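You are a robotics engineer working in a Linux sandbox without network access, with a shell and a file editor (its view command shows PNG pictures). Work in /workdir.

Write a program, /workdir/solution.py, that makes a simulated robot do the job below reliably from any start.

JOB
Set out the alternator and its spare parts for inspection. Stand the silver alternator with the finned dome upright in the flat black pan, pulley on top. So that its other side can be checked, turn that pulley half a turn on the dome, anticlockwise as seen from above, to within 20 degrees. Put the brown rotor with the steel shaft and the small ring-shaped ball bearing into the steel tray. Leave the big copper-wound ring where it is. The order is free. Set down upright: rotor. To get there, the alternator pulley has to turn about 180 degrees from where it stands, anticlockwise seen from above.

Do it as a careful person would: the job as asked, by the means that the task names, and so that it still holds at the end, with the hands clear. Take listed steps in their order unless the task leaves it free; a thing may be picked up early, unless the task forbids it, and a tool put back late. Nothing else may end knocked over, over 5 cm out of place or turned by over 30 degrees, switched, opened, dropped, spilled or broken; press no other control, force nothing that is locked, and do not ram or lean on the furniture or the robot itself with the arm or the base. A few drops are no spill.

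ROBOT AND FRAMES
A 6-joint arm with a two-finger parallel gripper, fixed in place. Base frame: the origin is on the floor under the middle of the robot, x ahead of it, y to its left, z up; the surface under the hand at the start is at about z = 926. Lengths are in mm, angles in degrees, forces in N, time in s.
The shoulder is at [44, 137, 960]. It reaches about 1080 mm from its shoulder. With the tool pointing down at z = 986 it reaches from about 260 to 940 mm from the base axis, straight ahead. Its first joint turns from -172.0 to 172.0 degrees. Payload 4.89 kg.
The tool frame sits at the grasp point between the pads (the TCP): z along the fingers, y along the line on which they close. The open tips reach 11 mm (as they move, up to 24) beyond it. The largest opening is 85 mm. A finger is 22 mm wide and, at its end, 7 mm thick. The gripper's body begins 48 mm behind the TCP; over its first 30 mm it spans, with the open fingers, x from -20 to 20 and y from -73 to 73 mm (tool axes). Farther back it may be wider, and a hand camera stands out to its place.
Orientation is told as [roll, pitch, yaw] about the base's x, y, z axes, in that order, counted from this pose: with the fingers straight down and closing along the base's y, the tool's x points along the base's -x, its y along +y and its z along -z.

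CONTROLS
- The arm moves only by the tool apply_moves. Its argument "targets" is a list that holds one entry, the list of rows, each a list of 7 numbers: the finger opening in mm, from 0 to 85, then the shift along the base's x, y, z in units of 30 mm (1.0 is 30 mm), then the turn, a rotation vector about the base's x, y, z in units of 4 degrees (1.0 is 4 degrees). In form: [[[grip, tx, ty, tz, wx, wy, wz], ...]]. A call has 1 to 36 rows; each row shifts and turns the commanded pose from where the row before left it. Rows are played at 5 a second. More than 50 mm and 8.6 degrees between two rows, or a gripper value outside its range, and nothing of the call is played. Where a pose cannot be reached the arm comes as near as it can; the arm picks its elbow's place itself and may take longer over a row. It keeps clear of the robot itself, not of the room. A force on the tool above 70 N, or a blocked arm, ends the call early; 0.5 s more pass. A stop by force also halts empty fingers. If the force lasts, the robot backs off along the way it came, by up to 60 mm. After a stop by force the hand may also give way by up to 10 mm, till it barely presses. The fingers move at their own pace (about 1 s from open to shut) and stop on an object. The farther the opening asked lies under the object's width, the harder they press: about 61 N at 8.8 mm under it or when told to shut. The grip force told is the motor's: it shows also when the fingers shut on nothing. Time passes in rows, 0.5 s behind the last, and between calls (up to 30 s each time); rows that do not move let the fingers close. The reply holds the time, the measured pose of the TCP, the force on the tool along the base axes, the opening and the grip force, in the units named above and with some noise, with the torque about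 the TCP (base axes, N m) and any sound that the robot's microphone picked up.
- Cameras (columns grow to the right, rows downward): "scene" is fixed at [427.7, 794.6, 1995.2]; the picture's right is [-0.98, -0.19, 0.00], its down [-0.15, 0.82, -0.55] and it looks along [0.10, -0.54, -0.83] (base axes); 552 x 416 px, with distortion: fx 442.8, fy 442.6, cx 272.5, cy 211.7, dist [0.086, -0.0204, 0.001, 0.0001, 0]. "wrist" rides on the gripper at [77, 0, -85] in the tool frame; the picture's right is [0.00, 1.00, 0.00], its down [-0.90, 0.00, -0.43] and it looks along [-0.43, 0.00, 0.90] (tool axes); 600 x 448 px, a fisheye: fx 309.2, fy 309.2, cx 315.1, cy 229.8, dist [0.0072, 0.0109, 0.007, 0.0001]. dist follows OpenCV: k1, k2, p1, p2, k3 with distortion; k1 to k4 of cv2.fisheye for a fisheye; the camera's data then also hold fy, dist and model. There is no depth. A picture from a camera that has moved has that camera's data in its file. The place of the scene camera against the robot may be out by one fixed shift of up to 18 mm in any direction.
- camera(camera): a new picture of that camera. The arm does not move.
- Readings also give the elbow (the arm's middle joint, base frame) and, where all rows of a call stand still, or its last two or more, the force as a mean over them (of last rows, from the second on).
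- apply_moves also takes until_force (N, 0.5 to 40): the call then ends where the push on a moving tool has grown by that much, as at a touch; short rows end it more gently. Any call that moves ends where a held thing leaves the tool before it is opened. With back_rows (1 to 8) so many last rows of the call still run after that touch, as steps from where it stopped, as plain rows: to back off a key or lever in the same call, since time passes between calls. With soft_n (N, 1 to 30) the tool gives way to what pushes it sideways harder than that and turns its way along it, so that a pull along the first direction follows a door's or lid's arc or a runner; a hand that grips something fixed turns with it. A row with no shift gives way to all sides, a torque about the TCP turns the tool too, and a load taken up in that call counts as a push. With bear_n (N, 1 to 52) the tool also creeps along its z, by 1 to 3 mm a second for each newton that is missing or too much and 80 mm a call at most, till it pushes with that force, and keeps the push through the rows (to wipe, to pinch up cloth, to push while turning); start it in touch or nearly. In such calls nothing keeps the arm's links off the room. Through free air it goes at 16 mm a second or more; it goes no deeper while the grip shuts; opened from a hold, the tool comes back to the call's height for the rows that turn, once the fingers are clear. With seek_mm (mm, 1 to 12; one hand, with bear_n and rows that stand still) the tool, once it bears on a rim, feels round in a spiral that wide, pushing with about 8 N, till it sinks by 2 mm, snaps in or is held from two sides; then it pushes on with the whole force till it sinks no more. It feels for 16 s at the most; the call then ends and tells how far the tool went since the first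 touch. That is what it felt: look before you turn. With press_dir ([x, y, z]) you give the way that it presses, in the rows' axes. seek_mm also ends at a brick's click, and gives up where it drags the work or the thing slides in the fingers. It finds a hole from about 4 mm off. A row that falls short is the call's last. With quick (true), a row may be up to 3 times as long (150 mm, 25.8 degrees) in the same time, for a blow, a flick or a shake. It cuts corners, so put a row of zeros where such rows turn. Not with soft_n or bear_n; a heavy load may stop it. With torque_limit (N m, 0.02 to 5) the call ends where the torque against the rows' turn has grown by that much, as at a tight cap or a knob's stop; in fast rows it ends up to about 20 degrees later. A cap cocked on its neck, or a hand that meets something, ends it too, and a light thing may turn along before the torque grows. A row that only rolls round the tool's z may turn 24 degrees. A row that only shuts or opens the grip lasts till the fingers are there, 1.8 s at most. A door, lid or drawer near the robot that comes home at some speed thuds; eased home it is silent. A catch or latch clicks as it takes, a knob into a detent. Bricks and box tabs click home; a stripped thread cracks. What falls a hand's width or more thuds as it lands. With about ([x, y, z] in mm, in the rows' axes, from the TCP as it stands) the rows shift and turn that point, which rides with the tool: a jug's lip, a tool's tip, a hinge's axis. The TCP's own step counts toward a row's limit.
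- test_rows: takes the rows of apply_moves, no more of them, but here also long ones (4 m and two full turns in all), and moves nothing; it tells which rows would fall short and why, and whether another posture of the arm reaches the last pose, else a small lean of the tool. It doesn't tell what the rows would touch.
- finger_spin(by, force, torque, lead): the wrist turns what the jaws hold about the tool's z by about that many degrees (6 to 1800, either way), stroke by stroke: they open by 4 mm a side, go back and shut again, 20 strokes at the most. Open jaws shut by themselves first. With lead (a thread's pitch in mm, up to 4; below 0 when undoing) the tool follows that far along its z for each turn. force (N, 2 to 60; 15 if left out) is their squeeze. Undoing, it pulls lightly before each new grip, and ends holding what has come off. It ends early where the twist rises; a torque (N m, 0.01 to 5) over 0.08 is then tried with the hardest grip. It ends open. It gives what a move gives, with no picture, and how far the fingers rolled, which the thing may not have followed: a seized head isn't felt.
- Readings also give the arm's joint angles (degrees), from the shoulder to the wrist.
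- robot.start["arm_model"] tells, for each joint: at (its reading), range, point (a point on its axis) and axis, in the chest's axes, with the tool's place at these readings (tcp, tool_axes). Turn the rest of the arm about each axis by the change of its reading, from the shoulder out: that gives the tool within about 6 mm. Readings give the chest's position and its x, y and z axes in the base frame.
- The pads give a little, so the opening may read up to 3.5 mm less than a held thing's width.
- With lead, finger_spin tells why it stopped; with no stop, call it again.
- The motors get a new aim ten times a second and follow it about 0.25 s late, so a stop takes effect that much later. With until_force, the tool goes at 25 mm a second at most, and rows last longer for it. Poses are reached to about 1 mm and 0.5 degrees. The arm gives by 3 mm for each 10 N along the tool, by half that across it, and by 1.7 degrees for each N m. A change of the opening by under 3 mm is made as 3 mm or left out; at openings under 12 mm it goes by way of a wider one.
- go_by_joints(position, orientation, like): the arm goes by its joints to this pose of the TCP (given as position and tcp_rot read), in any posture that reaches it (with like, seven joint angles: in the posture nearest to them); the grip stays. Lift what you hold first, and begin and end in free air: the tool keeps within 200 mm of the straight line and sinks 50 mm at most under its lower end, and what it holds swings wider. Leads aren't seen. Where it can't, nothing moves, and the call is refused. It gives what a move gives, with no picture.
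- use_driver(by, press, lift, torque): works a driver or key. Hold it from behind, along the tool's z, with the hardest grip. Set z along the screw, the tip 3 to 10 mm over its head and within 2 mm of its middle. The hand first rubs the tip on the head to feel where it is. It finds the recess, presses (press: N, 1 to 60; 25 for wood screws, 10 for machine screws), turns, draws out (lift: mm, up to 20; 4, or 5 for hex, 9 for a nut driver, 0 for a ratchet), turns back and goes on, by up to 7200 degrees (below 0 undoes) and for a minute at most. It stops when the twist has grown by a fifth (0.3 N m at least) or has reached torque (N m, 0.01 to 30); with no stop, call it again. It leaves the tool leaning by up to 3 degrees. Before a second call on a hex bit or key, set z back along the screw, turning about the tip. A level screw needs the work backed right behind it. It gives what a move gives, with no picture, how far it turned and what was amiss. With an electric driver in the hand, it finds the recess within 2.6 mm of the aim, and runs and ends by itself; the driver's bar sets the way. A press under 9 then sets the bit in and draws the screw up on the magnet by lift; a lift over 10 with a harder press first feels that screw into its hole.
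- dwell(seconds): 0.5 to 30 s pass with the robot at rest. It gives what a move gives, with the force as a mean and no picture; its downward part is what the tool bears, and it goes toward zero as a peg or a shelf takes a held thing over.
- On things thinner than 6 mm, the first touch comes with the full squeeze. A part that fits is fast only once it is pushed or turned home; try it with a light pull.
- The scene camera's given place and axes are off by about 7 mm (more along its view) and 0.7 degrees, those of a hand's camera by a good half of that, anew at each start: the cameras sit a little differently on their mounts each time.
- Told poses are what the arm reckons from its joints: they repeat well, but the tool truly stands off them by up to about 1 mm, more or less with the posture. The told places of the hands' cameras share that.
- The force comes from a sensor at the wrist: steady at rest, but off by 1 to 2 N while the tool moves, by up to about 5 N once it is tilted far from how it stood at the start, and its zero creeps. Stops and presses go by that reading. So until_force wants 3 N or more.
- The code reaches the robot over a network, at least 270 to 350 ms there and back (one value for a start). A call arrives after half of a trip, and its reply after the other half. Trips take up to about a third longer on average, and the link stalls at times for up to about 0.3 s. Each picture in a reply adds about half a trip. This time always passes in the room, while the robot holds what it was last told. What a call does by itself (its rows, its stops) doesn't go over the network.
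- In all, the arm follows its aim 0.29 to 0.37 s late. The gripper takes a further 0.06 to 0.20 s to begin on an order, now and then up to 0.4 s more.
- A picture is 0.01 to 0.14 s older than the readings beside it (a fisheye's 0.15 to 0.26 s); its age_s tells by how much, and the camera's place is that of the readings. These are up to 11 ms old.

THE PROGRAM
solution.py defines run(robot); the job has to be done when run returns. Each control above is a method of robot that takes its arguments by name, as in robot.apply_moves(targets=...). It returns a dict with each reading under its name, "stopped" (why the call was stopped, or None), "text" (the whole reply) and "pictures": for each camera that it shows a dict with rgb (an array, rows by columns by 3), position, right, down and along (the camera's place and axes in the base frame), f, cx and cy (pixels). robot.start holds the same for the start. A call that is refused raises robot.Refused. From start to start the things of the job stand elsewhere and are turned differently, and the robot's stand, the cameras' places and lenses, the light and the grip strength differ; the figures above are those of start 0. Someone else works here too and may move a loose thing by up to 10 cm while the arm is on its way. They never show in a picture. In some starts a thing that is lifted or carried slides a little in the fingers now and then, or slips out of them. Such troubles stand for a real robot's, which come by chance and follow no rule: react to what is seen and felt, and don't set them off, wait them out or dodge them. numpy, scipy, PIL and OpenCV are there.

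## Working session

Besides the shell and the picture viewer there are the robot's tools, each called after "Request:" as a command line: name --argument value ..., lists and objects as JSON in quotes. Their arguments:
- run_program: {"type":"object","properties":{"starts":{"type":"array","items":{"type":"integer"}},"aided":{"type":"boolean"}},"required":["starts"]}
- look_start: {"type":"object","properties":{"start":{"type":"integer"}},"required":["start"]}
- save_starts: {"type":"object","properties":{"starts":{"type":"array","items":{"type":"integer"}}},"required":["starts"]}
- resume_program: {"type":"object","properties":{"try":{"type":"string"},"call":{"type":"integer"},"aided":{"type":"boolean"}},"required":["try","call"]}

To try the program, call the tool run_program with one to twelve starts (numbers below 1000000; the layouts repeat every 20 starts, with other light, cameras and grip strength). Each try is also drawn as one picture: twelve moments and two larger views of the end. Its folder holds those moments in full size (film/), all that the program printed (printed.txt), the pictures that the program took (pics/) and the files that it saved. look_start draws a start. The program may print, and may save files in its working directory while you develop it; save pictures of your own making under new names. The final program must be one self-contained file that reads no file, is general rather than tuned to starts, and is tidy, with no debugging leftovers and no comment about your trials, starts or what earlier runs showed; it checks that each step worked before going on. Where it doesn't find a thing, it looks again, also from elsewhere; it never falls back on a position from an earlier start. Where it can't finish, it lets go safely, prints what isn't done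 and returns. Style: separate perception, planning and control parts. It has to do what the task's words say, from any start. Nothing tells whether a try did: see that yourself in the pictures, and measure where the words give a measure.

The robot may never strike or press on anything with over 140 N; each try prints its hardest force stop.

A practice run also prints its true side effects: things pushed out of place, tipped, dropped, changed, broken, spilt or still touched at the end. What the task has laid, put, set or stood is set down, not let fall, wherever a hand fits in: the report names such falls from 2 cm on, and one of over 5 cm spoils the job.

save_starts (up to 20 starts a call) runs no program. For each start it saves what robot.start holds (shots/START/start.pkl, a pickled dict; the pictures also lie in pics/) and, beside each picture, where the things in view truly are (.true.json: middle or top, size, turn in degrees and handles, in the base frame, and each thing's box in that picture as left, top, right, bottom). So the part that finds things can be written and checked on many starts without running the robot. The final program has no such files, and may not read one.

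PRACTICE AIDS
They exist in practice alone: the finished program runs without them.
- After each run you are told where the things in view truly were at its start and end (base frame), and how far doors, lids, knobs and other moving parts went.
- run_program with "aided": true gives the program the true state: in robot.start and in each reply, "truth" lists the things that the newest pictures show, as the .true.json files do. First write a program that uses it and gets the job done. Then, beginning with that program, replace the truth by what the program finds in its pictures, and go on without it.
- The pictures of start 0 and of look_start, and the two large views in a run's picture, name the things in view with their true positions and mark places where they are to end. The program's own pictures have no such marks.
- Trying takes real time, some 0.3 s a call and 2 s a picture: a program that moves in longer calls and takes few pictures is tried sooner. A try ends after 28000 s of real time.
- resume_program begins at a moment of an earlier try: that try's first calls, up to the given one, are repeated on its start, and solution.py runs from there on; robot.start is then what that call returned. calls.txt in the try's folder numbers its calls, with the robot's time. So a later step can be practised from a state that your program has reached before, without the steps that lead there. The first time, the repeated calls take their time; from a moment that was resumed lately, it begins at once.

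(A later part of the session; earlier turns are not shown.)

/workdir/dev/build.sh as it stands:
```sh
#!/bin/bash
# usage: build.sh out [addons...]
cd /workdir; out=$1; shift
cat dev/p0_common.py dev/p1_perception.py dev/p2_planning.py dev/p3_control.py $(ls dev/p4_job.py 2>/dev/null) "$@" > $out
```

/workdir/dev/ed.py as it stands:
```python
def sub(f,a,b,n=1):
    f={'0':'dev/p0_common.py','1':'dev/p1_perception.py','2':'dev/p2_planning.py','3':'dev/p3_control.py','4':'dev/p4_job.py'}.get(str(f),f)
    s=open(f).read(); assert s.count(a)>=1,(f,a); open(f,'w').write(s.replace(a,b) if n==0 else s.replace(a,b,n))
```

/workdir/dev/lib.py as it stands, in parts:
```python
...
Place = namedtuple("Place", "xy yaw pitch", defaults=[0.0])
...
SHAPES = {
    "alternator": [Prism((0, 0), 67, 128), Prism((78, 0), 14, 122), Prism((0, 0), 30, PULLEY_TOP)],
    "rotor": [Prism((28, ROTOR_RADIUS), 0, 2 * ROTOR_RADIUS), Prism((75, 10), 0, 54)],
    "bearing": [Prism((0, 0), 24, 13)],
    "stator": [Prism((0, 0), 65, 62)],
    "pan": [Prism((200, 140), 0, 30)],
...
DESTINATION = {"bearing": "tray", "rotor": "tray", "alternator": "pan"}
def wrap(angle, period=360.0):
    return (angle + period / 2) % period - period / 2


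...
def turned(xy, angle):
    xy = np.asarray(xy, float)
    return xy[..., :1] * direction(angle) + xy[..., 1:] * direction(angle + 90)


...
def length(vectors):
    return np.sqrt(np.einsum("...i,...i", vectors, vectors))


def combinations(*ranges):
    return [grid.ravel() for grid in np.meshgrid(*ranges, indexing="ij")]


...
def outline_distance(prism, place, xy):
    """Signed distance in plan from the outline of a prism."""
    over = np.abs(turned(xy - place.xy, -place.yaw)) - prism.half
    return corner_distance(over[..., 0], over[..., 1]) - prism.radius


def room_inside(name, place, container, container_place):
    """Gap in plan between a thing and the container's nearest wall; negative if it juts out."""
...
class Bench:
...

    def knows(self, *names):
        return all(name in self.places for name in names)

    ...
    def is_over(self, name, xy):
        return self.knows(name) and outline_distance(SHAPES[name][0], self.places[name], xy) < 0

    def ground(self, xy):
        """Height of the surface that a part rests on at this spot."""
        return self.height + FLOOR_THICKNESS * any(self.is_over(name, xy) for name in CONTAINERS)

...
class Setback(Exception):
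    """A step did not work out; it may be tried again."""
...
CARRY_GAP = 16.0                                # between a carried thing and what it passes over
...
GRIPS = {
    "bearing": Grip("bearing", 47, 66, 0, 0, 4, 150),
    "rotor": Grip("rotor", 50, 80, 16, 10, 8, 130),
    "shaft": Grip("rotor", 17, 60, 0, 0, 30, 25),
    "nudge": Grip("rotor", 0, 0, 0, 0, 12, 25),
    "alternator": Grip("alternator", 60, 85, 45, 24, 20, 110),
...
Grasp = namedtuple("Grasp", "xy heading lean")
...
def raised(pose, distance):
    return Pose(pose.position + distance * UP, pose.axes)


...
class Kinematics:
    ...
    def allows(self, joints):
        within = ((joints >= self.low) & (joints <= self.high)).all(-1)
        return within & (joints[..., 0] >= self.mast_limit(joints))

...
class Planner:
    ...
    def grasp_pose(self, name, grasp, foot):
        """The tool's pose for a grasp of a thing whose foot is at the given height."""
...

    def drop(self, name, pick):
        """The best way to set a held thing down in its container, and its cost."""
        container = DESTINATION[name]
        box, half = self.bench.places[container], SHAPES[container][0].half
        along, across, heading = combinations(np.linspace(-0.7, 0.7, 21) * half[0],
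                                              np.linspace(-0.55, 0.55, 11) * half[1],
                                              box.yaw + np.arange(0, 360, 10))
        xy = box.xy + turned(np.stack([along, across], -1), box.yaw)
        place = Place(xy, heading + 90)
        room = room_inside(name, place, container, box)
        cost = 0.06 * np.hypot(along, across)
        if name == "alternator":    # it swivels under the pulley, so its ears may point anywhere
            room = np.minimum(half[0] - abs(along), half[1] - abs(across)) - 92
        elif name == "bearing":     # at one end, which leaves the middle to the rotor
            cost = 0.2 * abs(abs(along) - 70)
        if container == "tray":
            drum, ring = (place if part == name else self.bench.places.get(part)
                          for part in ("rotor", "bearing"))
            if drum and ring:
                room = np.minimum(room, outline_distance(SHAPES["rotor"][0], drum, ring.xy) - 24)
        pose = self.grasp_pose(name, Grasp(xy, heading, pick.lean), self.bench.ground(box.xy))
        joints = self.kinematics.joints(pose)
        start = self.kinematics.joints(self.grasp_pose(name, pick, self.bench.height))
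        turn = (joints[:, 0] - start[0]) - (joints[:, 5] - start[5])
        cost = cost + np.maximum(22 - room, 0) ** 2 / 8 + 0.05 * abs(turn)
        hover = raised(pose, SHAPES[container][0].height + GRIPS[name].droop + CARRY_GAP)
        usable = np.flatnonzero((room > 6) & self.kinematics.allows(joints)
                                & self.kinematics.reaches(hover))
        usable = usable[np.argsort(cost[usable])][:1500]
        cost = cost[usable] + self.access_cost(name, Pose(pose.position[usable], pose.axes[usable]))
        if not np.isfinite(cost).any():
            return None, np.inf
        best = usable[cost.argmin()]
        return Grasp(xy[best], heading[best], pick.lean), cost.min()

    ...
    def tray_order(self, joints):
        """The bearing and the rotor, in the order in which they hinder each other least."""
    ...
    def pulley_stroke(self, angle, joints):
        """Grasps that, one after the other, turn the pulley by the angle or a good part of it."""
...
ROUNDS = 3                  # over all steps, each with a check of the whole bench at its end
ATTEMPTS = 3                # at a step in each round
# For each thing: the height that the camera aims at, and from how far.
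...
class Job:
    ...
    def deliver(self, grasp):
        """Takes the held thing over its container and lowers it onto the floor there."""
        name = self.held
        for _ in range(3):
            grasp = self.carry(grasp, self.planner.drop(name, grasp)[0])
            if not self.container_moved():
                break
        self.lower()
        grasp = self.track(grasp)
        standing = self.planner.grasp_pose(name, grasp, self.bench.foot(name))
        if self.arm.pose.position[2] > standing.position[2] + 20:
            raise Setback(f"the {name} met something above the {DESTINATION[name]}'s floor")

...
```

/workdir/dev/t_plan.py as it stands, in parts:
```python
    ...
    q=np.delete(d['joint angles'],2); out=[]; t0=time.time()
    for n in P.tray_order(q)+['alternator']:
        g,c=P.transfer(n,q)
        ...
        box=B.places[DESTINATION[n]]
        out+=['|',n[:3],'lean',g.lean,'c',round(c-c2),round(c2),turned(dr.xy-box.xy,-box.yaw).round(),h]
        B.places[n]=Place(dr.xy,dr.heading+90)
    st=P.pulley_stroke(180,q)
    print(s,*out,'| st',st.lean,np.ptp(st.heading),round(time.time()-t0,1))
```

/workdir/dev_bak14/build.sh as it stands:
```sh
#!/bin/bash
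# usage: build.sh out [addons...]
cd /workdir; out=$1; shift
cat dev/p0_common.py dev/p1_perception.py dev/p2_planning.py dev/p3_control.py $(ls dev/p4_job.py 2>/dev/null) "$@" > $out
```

View /tmp/m.png

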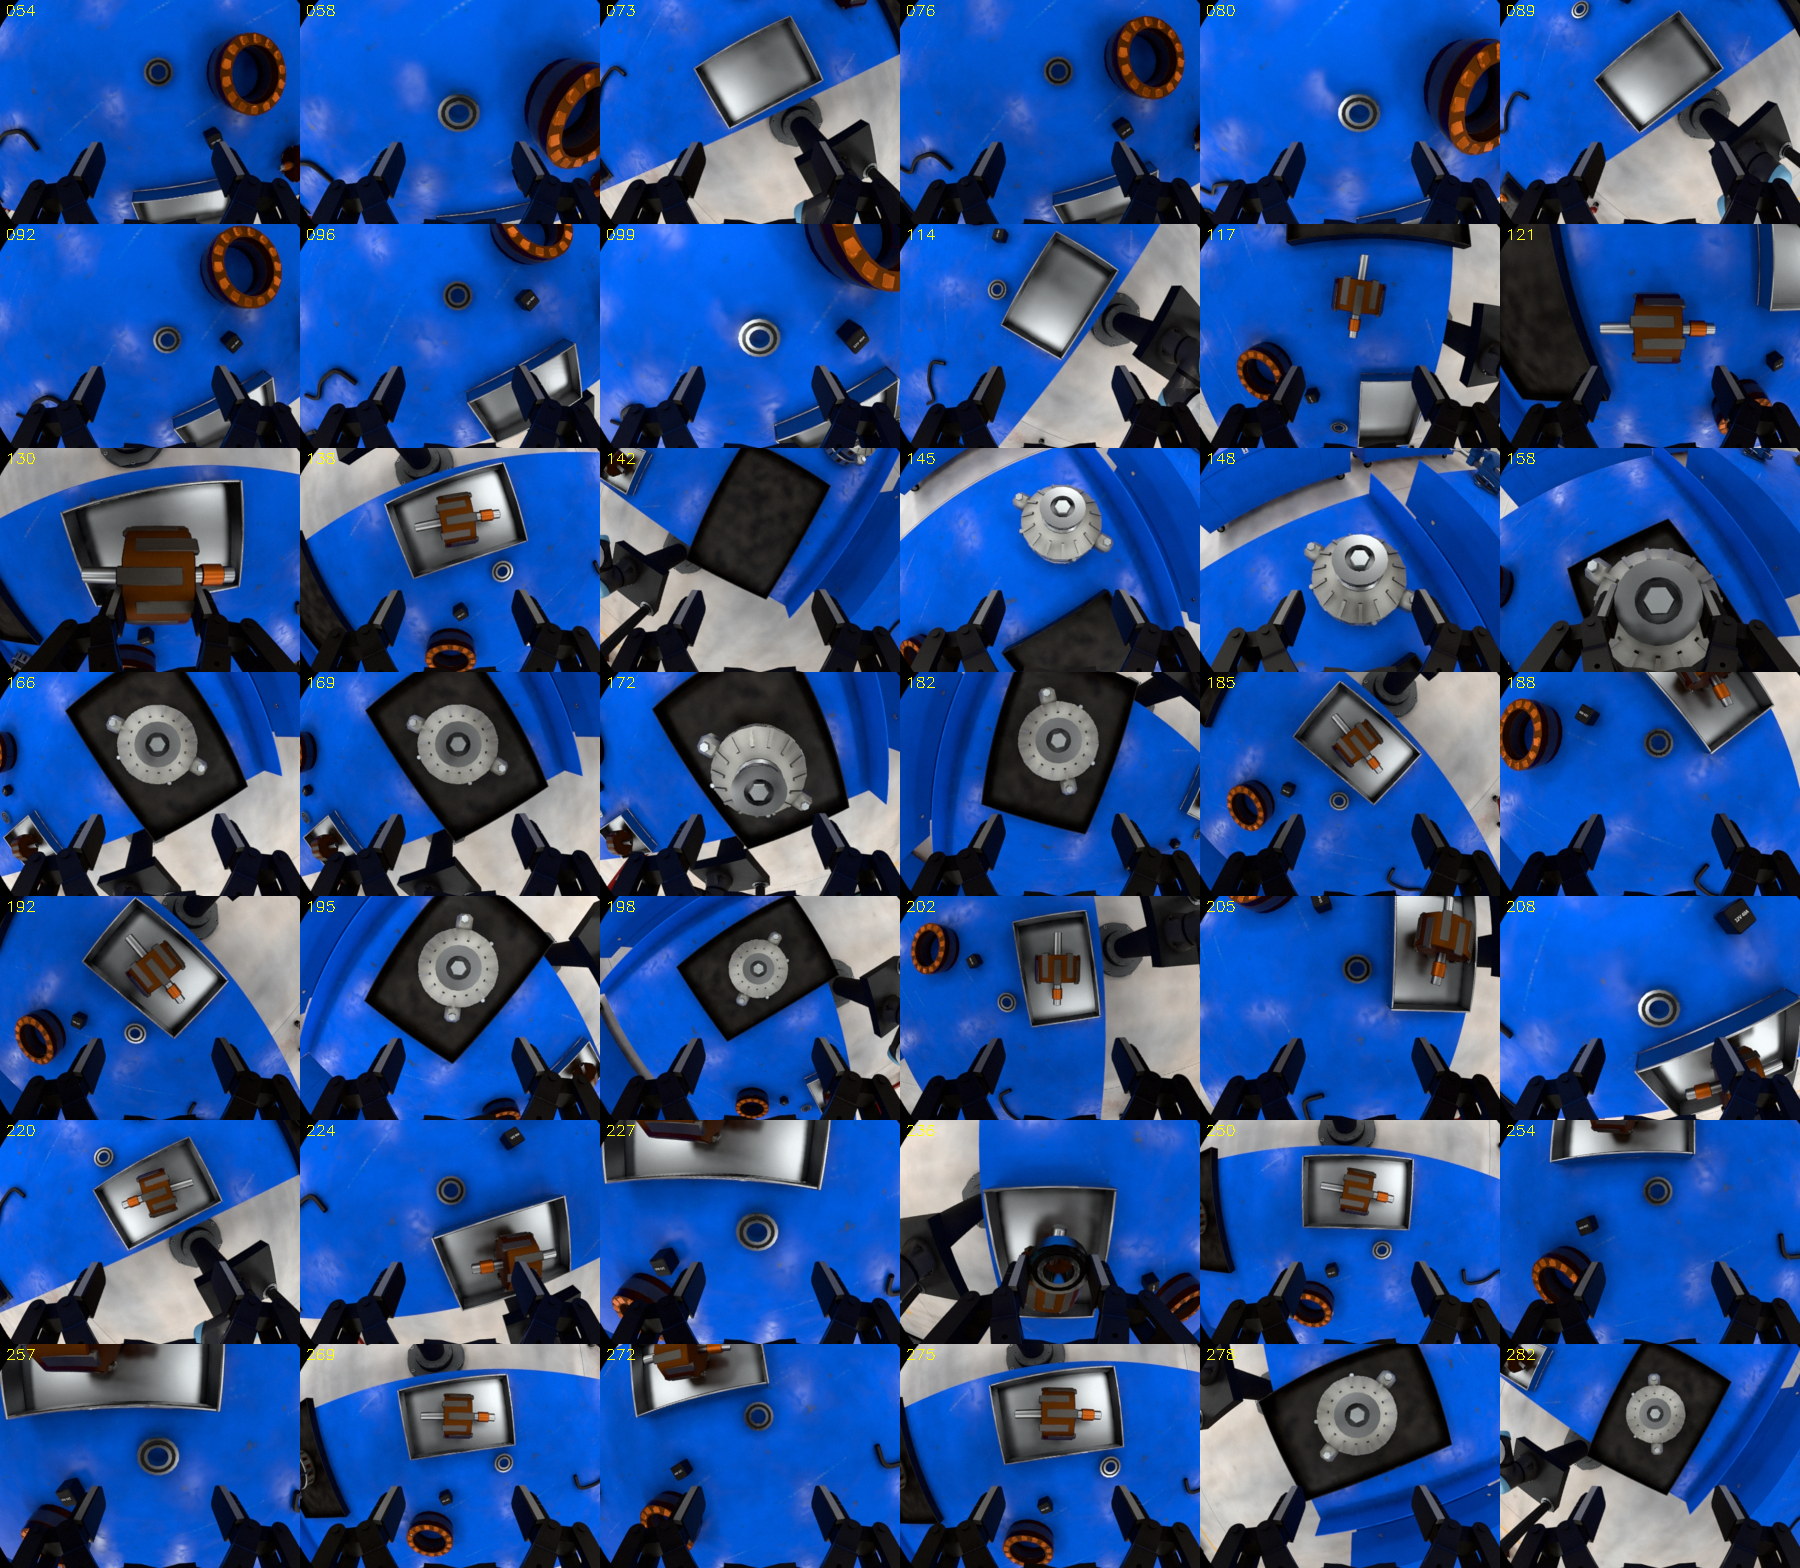

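```bash
cd /workdir && python - <<'E'
import sys; sys.path.insert(0,'dev')
from ed import sub
sub(0,'''
    def knows(self''','''    blocked: list = field(default_factory=list)     # spots where a set-down met something

    def knows(self''')
sub(2,'''    def drop(self, name, pick):
        """The best way to set a held thing down in its container, and its cost."""
        container = DESTINATION[name]
        box, half = self.bench.places[container], SHAPES[container][0].half
        along, across, heading = combinations(np.linspace(-0.7, 0.7, 21) * half[0],
                                              np.linspace(-0.55, 0.55, 11) * half[1],
                                              box.yaw + np.arange(0, 360, 10))
        xy = box.xy + turned(np.stack([along, across], -1), box.yaw)
        place = Place(xy, heading + 90)
        room = room_inside(name, place, container, box)
        cost = 0.06 * np.hypot(along, across)
        if name == "alternator":    # it swivels under the pulley, so its ears may point anywhere
            room = np.minimum(half[0] - abs(along), half[1] - abs(across)) - 92
        elif name == "bearing":     # at one end, which leaves the middle to the rotor
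            cost = 0.2 * abs(abs(along) - 70)
        if container == "tray":
            drum, ring = (place if part == name else self.bench.places.get(part)
                          for part in ("rotor", "bearing"))
            if drum and ring:
                room = np.minimum(room, outline_distance(SHAPES["rotor"][0], drum, ring.xy) - 24)
        pose = self.grasp_pose(name, Grasp(xy, heading, pick.lean), self.bench.ground(box.xy))
        joints = self.kinematics.joints(pose)
        start = self.kinematics.joints(self.grasp_pose(name, pick, self.bench.height))
        turn = (joints[:, 0] - start[0]) - (joints[:, 5] - start[5])
        cost = cost + np.maximum(22 - room, 0) ** 2 / 8 + 0.05 * abs(turn)
        hover = raised(pose, SHAPES[container][0].height + GRIPS[name].droop + CARRY_GAP)
        usable = np.flatnonzero((room > 6) & self.kinematics.allows(joints)
''','''    def spots(self, name):
        """Places for a thing in its container, with their costs."""
        bench, container = self.bench, DESTINATION[name]
        box, half = bench.places[container], SHAPES[container][0].half
        along, across, yaw = combinations(np.linspace(-0.7, 0.7, 21) * half[0],
                                          np.linspace(-0.55, 0.55, 11) * half[1],
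                                          box.yaw + np.arange(0, 360, 10))
        place = Place(box.xy + turned(np.stack([along, across], -1), box.yaw), yaw)
        rotor, bearing = bench.places.get("rotor"), bench.places.get("bearing")
        ring = SHAPES["bearing"][0].radius
        gaps, cost = [room_inside(name, place, container, box)], 0.06 * np.hypot(along, across)
        if name == "alternator":    # it swivels under the pulley, so its ears may point anywhere
            gaps = [half[0] - abs(along) - 92, half[1] - abs(across) - 92]
        elif name == "bearing":     # at one end, which leaves the middle to the rotor
            cost = 0.2 * abs(abs(along) - 70)
            if rotor:
                gaps += [outline_distance(part, rotor, place.xy) - ring for part in SHAPES["rotor"]]
        elif bearing and bench.is_over("tray", bearing.xy):     # the shaft may reach over it
            gaps += [outline_distance(SHAPES["rotor"][0], place, bearing.xy) - ring]
        else:                       # aside, to leave room for the bearing
            cost = 0.6 * np.maximum(40 - abs(along), 0)
        room = np.min(gaps, 0)
        cost += sum(np.maximum(60 - length(place.xy - spot), 0) for spot in bench.blocked)
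        return place, np.where(room > 6, cost + np.maximum(22 - room, 0) ** 2 / 8, np.inf)

    def drop(self, name, pick):
        """The best way to set a held thing down in its container, and its cost."""
        container = DESTINATION[name]
        place, cost = self.spots(name)
        xy, heading = place.xy, place.yaw - 90
        pose = self.grasp_pose(name, Grasp(xy, heading, pick.lean), self.bench.ground(xy[0]))
        joints = self.kinematics.joints(pose)
        start = self.kinematics.joints(self.grasp_pose(name, pick, self.bench.height))
        cost += 0.05 * abs((joints[:, 0] - start[0]) - (joints[:, 5] - start[5]))
        hover = raised(pose, SHAPES[container][0].height + GRIPS[name].droop + CARRY_GAP)
        usable = np.flatnonzero(np.isfinite(cost) & self.kinematics.allows(joints)
''')
sub(4,'''            raise Setback(f"the {name} met something above''','''            self.bench.blocked.append(grasp.xy)
            raise Setback(f"the {name} met something above''')
sub(4,"ATTEMPTS = 3                #","ATTEMPTS = 6                #")
s=open('dev/t_plan.py').read()
s=s.replace("for n in P.tray_order(q)+['alternator']:","for n in (['rotor','bearing'] if len(sys.argv)>1 else P.tray_order(q)+['alternator']):").replace("st=P.pulley_stroke(180,q)","st=P.pulley_stroke(180,q) if len(sys.argv)<2 else Grasp(0,0,0)").replace(".round(),h]",".round(),round(wrap(dr.heading+90-box.yaw,180)),h]")
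open('dev/t_plan.py','w').write(s)
E
dev/build.sh dev/lib.py dev/dbg.py; (python dev/t_plan.py > /tmp/a.txt 2>&1 & python dev/t_plan.py r > /tmp/b.txt 2>&1; wait); cut -c1-130 /tmp/a.txt; cut -c1-130 /tmp/b.txt
```

```text
0 | bea lean 0 c 0 1 [-67.   0.] 70 [56. 56.] | rot lean 32 c 33 13 [25.  0.] -40 [66. 66.] | alt lean 14 c 16 9 [-84.  15.] 50 [7
1 | bea lean 0 c 0 2 [-67.   0.] -70 [56. 56.] | rot lean 16 c 20 4 [17. -0.] -30 [51.5 66. ] | alt lean 26 c 30 0 [-0.  0.] 0 [45
2 | bea lean 0 c 1 2 [67. -0.] 70 [56. 56.] | rot lean 8 c 11 3 [-8.  9.] 0 [66. 66.] | alt lean 0 c 0 3 [56.  0.] 0 [70. 70.] | s
3 | bea lean 4 c 6 1 [-67.   0.] -70 [56. 56.] | rot lean 12 c 13 4 [17.  0.] 30 [58.7 66. ] | alt lean 12 c 14 1 [0. 0.] -60 [43.
4 | bea lean 0 c 0 1 [-67.   0.] -70 [56. 56.] | rot lean 31 c 37 2 [17. -0.] 30 [34.5 66. ] | alt lean 39 c 40 1 [-0.  0.] -50 [4
5 | bea lean 0 c 0 2 [-67.   0.] -70 [56. 56.] | rot lean 2 c 2 6 [0. 9.] 10 [66. 66.] | alt lean 0 c 0 5 [84. 15.] 30 [70. 70.] |
6 | bea lean 0 c 0 2 [-67.   0.] 70 [56. 56.] | rot lean 14 c 18 1 [ 8. -0.] 0 [51.5 66. ] | alt lean 33 c 36 0 [0. 0.] -40 [51.1 
7 | bea lean 8 c 10 4 [-50.  26.] 30 [56. 56.] | rot lean 12 c 14 1 [17.  0.] -20 [63.6 66. ] | alt lean 18 c 20 0 [-0.  0.] -50 [
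8 | bea lean 0 c 0 1 [67.  0.] 80 [56. 56.] | rot lean 10 c 11 7 [-8.  0.] -20 [66. 66.] | alt lean 0 c 0 2 [-28. -15.] 0 [70. 70.
9 | bea lean 0 c 0 1 [-67.   0.] -90 [56. 56.] | rot lean 24 c 30 1 [17. -0.] 20 [46.6 66. ] | alt lean 28 c 30 0 [-0.  0.] -50 [4
10 | bea lean 0 c 1 2 [-67.  -0.] -70 [56. 56.] | rot lean 0 c 1 1 [ 8. -0.] -10 [66. 66.] | alt lean 51 c 55 0 [-0.  0.] 70 [58.6
11 | bea lean 0 c 0 2 [-67.   0.] -70 [56. 56.] | rot lean 0 c 2 1 [8. 0.] 0 [66. 66.] | alt lean 10 c 12 0 [0. 0.] -60 [51.1 70. 
12 | bea lean 0 c 0 4 [-67.  -0.] 70 [78. 78.] | rot lean -2 c 4 1 [ 8. -0.] 10 [66. 66.] | alt lean 51 c 56 0 [-0.  0.] 0 [56.7 7
13 | bea lean 0 c 0 1 [-67.   0.] -80 [56. 56.] | rot lean 0 c 0 4 [17. -0.] 30 [66. 66.] | alt lean 12 c 13 0 [-0.  0.] -40 [43.5
14 | bea lean 47 c 68 2 [-59. -26.] -30 [29.4 56. ] | rot lean 0 c 1 1 [8. 0.] 20 [66. 66.] | alt lean 31 c 34 0 [-0.  0.] 0 [47.3
15 | bea lean 20 c 26 3 [59.  0.] -40 [51.2 56. ] | rot lean 8 c 11 5 [-17.   0.] 10 [46.6 66. ] | alt lean 28 c 32 0 [0. 0.] -90 
16 | bea lean 12 c 14 4 [67.  9.] -60 [56. 56.] | rot lean 8 c 13 2 [-17.   0.] 30 [53.9 66. ] | alt lean 36 c 38 1 [0. 0.] 20 [51
17 | bea lean 4 c 5 1 [-67.   0.] -90 [56. 56.] | rot lean 36 c 52 3 [17.  0.] -30 [63.6 66. ] | alt lean 20 c 22 1 [-0.  0.] -60 
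18 | bea lean 28 c 33 2 [67.  9.] -70 [51.2 56. ] | rot lean 0 c 0 1 [-8. -0.] 20 [66. 66.] | alt lean 39 c 43 0 [0. 0.] 10 [51.1 
19 | bea lean 37 c 42 1 [ 67. -18.] 60 [56. 56.] | rot lean 4 c 6 1 [-8. -0.] -20 [63.6 66. ] | alt lean 41 c 43 1 [-0.  0.] -60 [
0 | rot lean 16 c 23 8 [-34.  -0.] -40 [66. 66.] | bea lean 36 c 38 201 [ 76. -26.] -50 [56. 56.] | st 0 0 10.9
1 | rot lean 16 c 20 10 [34.  0.] -40 [51.5 66. ] | bea lean 0 c 0 2 [-67.   0.] -70 [74. 74.] | st 0 0 1.1
2 | rot lean -2 c 4 12 [34.  0.] -40 [66. 66.] | bea lean 10 c 11 10 [-67.   9.] -80 [56. 56.] | st 0 0 3.1
3 | rot lean 12 c 13 10 [34. -0.] 40 [58.7 66. ] | bea lean 6 c 7 2 [-67.  -9.] 70 [56. 56.] | st 0 0 1.1
4 | rot lean 31 c 37 8 [-34.   0.] 40 [34.5 66. ] | bea lean 0 c 4 1 [67.  0.] -90 [56. 56.] | st 0 0 1.5
5 | rot lean 0 c 0 9 [-34.   0.] -40 [66. 66.] | bea lean 8 c 11 7 [67.  0.] -90 [74. 74.] | st 0 0 3.2
6 | rot lean 14 c 18 10 [34. -0.] 40 [51.5 66. ] | bea lean 0 c 0 2 [-67.   0.] 70 [56. 56.] | st 0 0 1.2
7 | rot lean 12 c 14 9 [34.  0.] -40 [63.6 66. ] | bea lean 10 c 13 3 [-67.   0.] -80 [56. 56.] | st 0 0 1.2
8 | rot lean 0 c 1 10 [34. -0.] 40 [66. 66.] | bea lean 10 c 12 11 [-67.   9.] 70 [56. 56.] | st 0 0 3.6
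9 | rot lean 24 c 30 9 [34. -0.] 40 [46.6 66. ] | bea lean 0 c 4 1 [-67.   0.] 80 [56. 56.] | st 0 0 1.8
10 | rot lean 0 c 1 9 [-34.   0.] -40 [66. 66.] | bea lean 0 c 1 3 [67.  0.] -90 [56. 56.] | st 0 0 1.4
11 | rot lean 0 c 2 10 [34.  0.] 40 [66. 66.] | bea lean 0 c 0 3 [-67.   0.] -90 [56. 56.] | st 0 0 1.2
12 | rot lean -2 c 4 9 [34.  0.] 40 [66. 66.] | bea lean 0 c 0 4 [-67.  -0.] 70 [78. 78.] | st 0 0 1.3
13 | rot lean 0 c 0 10 [34. -0.] 40 [66. 66.] | bea lean 0 c 0 1 [-67.   0.] -90 [56. 56.] | st 0 0 1.7
14 | rot lean 0 c 1 9 [34.  0.] 40 [66. 66.] | bea lean 47 c 65 28 [-59.   0.] -90 [29.4 56. ] | st 0 0 0.8
15 | rot lean 8 c 11 11 [34. -0.] 40 [46.6 66. ] | bea lean 22 c 28 2 [-67.   0.] -90 [56. 56.] | st 0 0 0.9
16 | rot lean 8 c 13 9 [34.  0.] 40 [53.9 66. ] | bea lean 12 c 14 5 [-67.   0.] -80 [56. 56.] | st 0 0 1.0
17 | rot lean 36 c 52 9 [-34.   0.] -40 [63.6 66. ] | bea lean -4 c 7 3 [67.  0.] -70 [57.2 74. ] | st 0 0 1.4
18 | rot lean 0 c 0 8 [-34.   0.] 40 [66. 66.] | bea lean 28 c 33 12 [67. -0.] -90 [51.2 56. ] | st 0 0 1.5
19 | rot lean 4 c 6 9 [-34.  -0.] -40 [63.6 66. ] | bea lean 38 c 42 13 [59.  0.] -90 [56. 56.] | st 0 0 2.0
```

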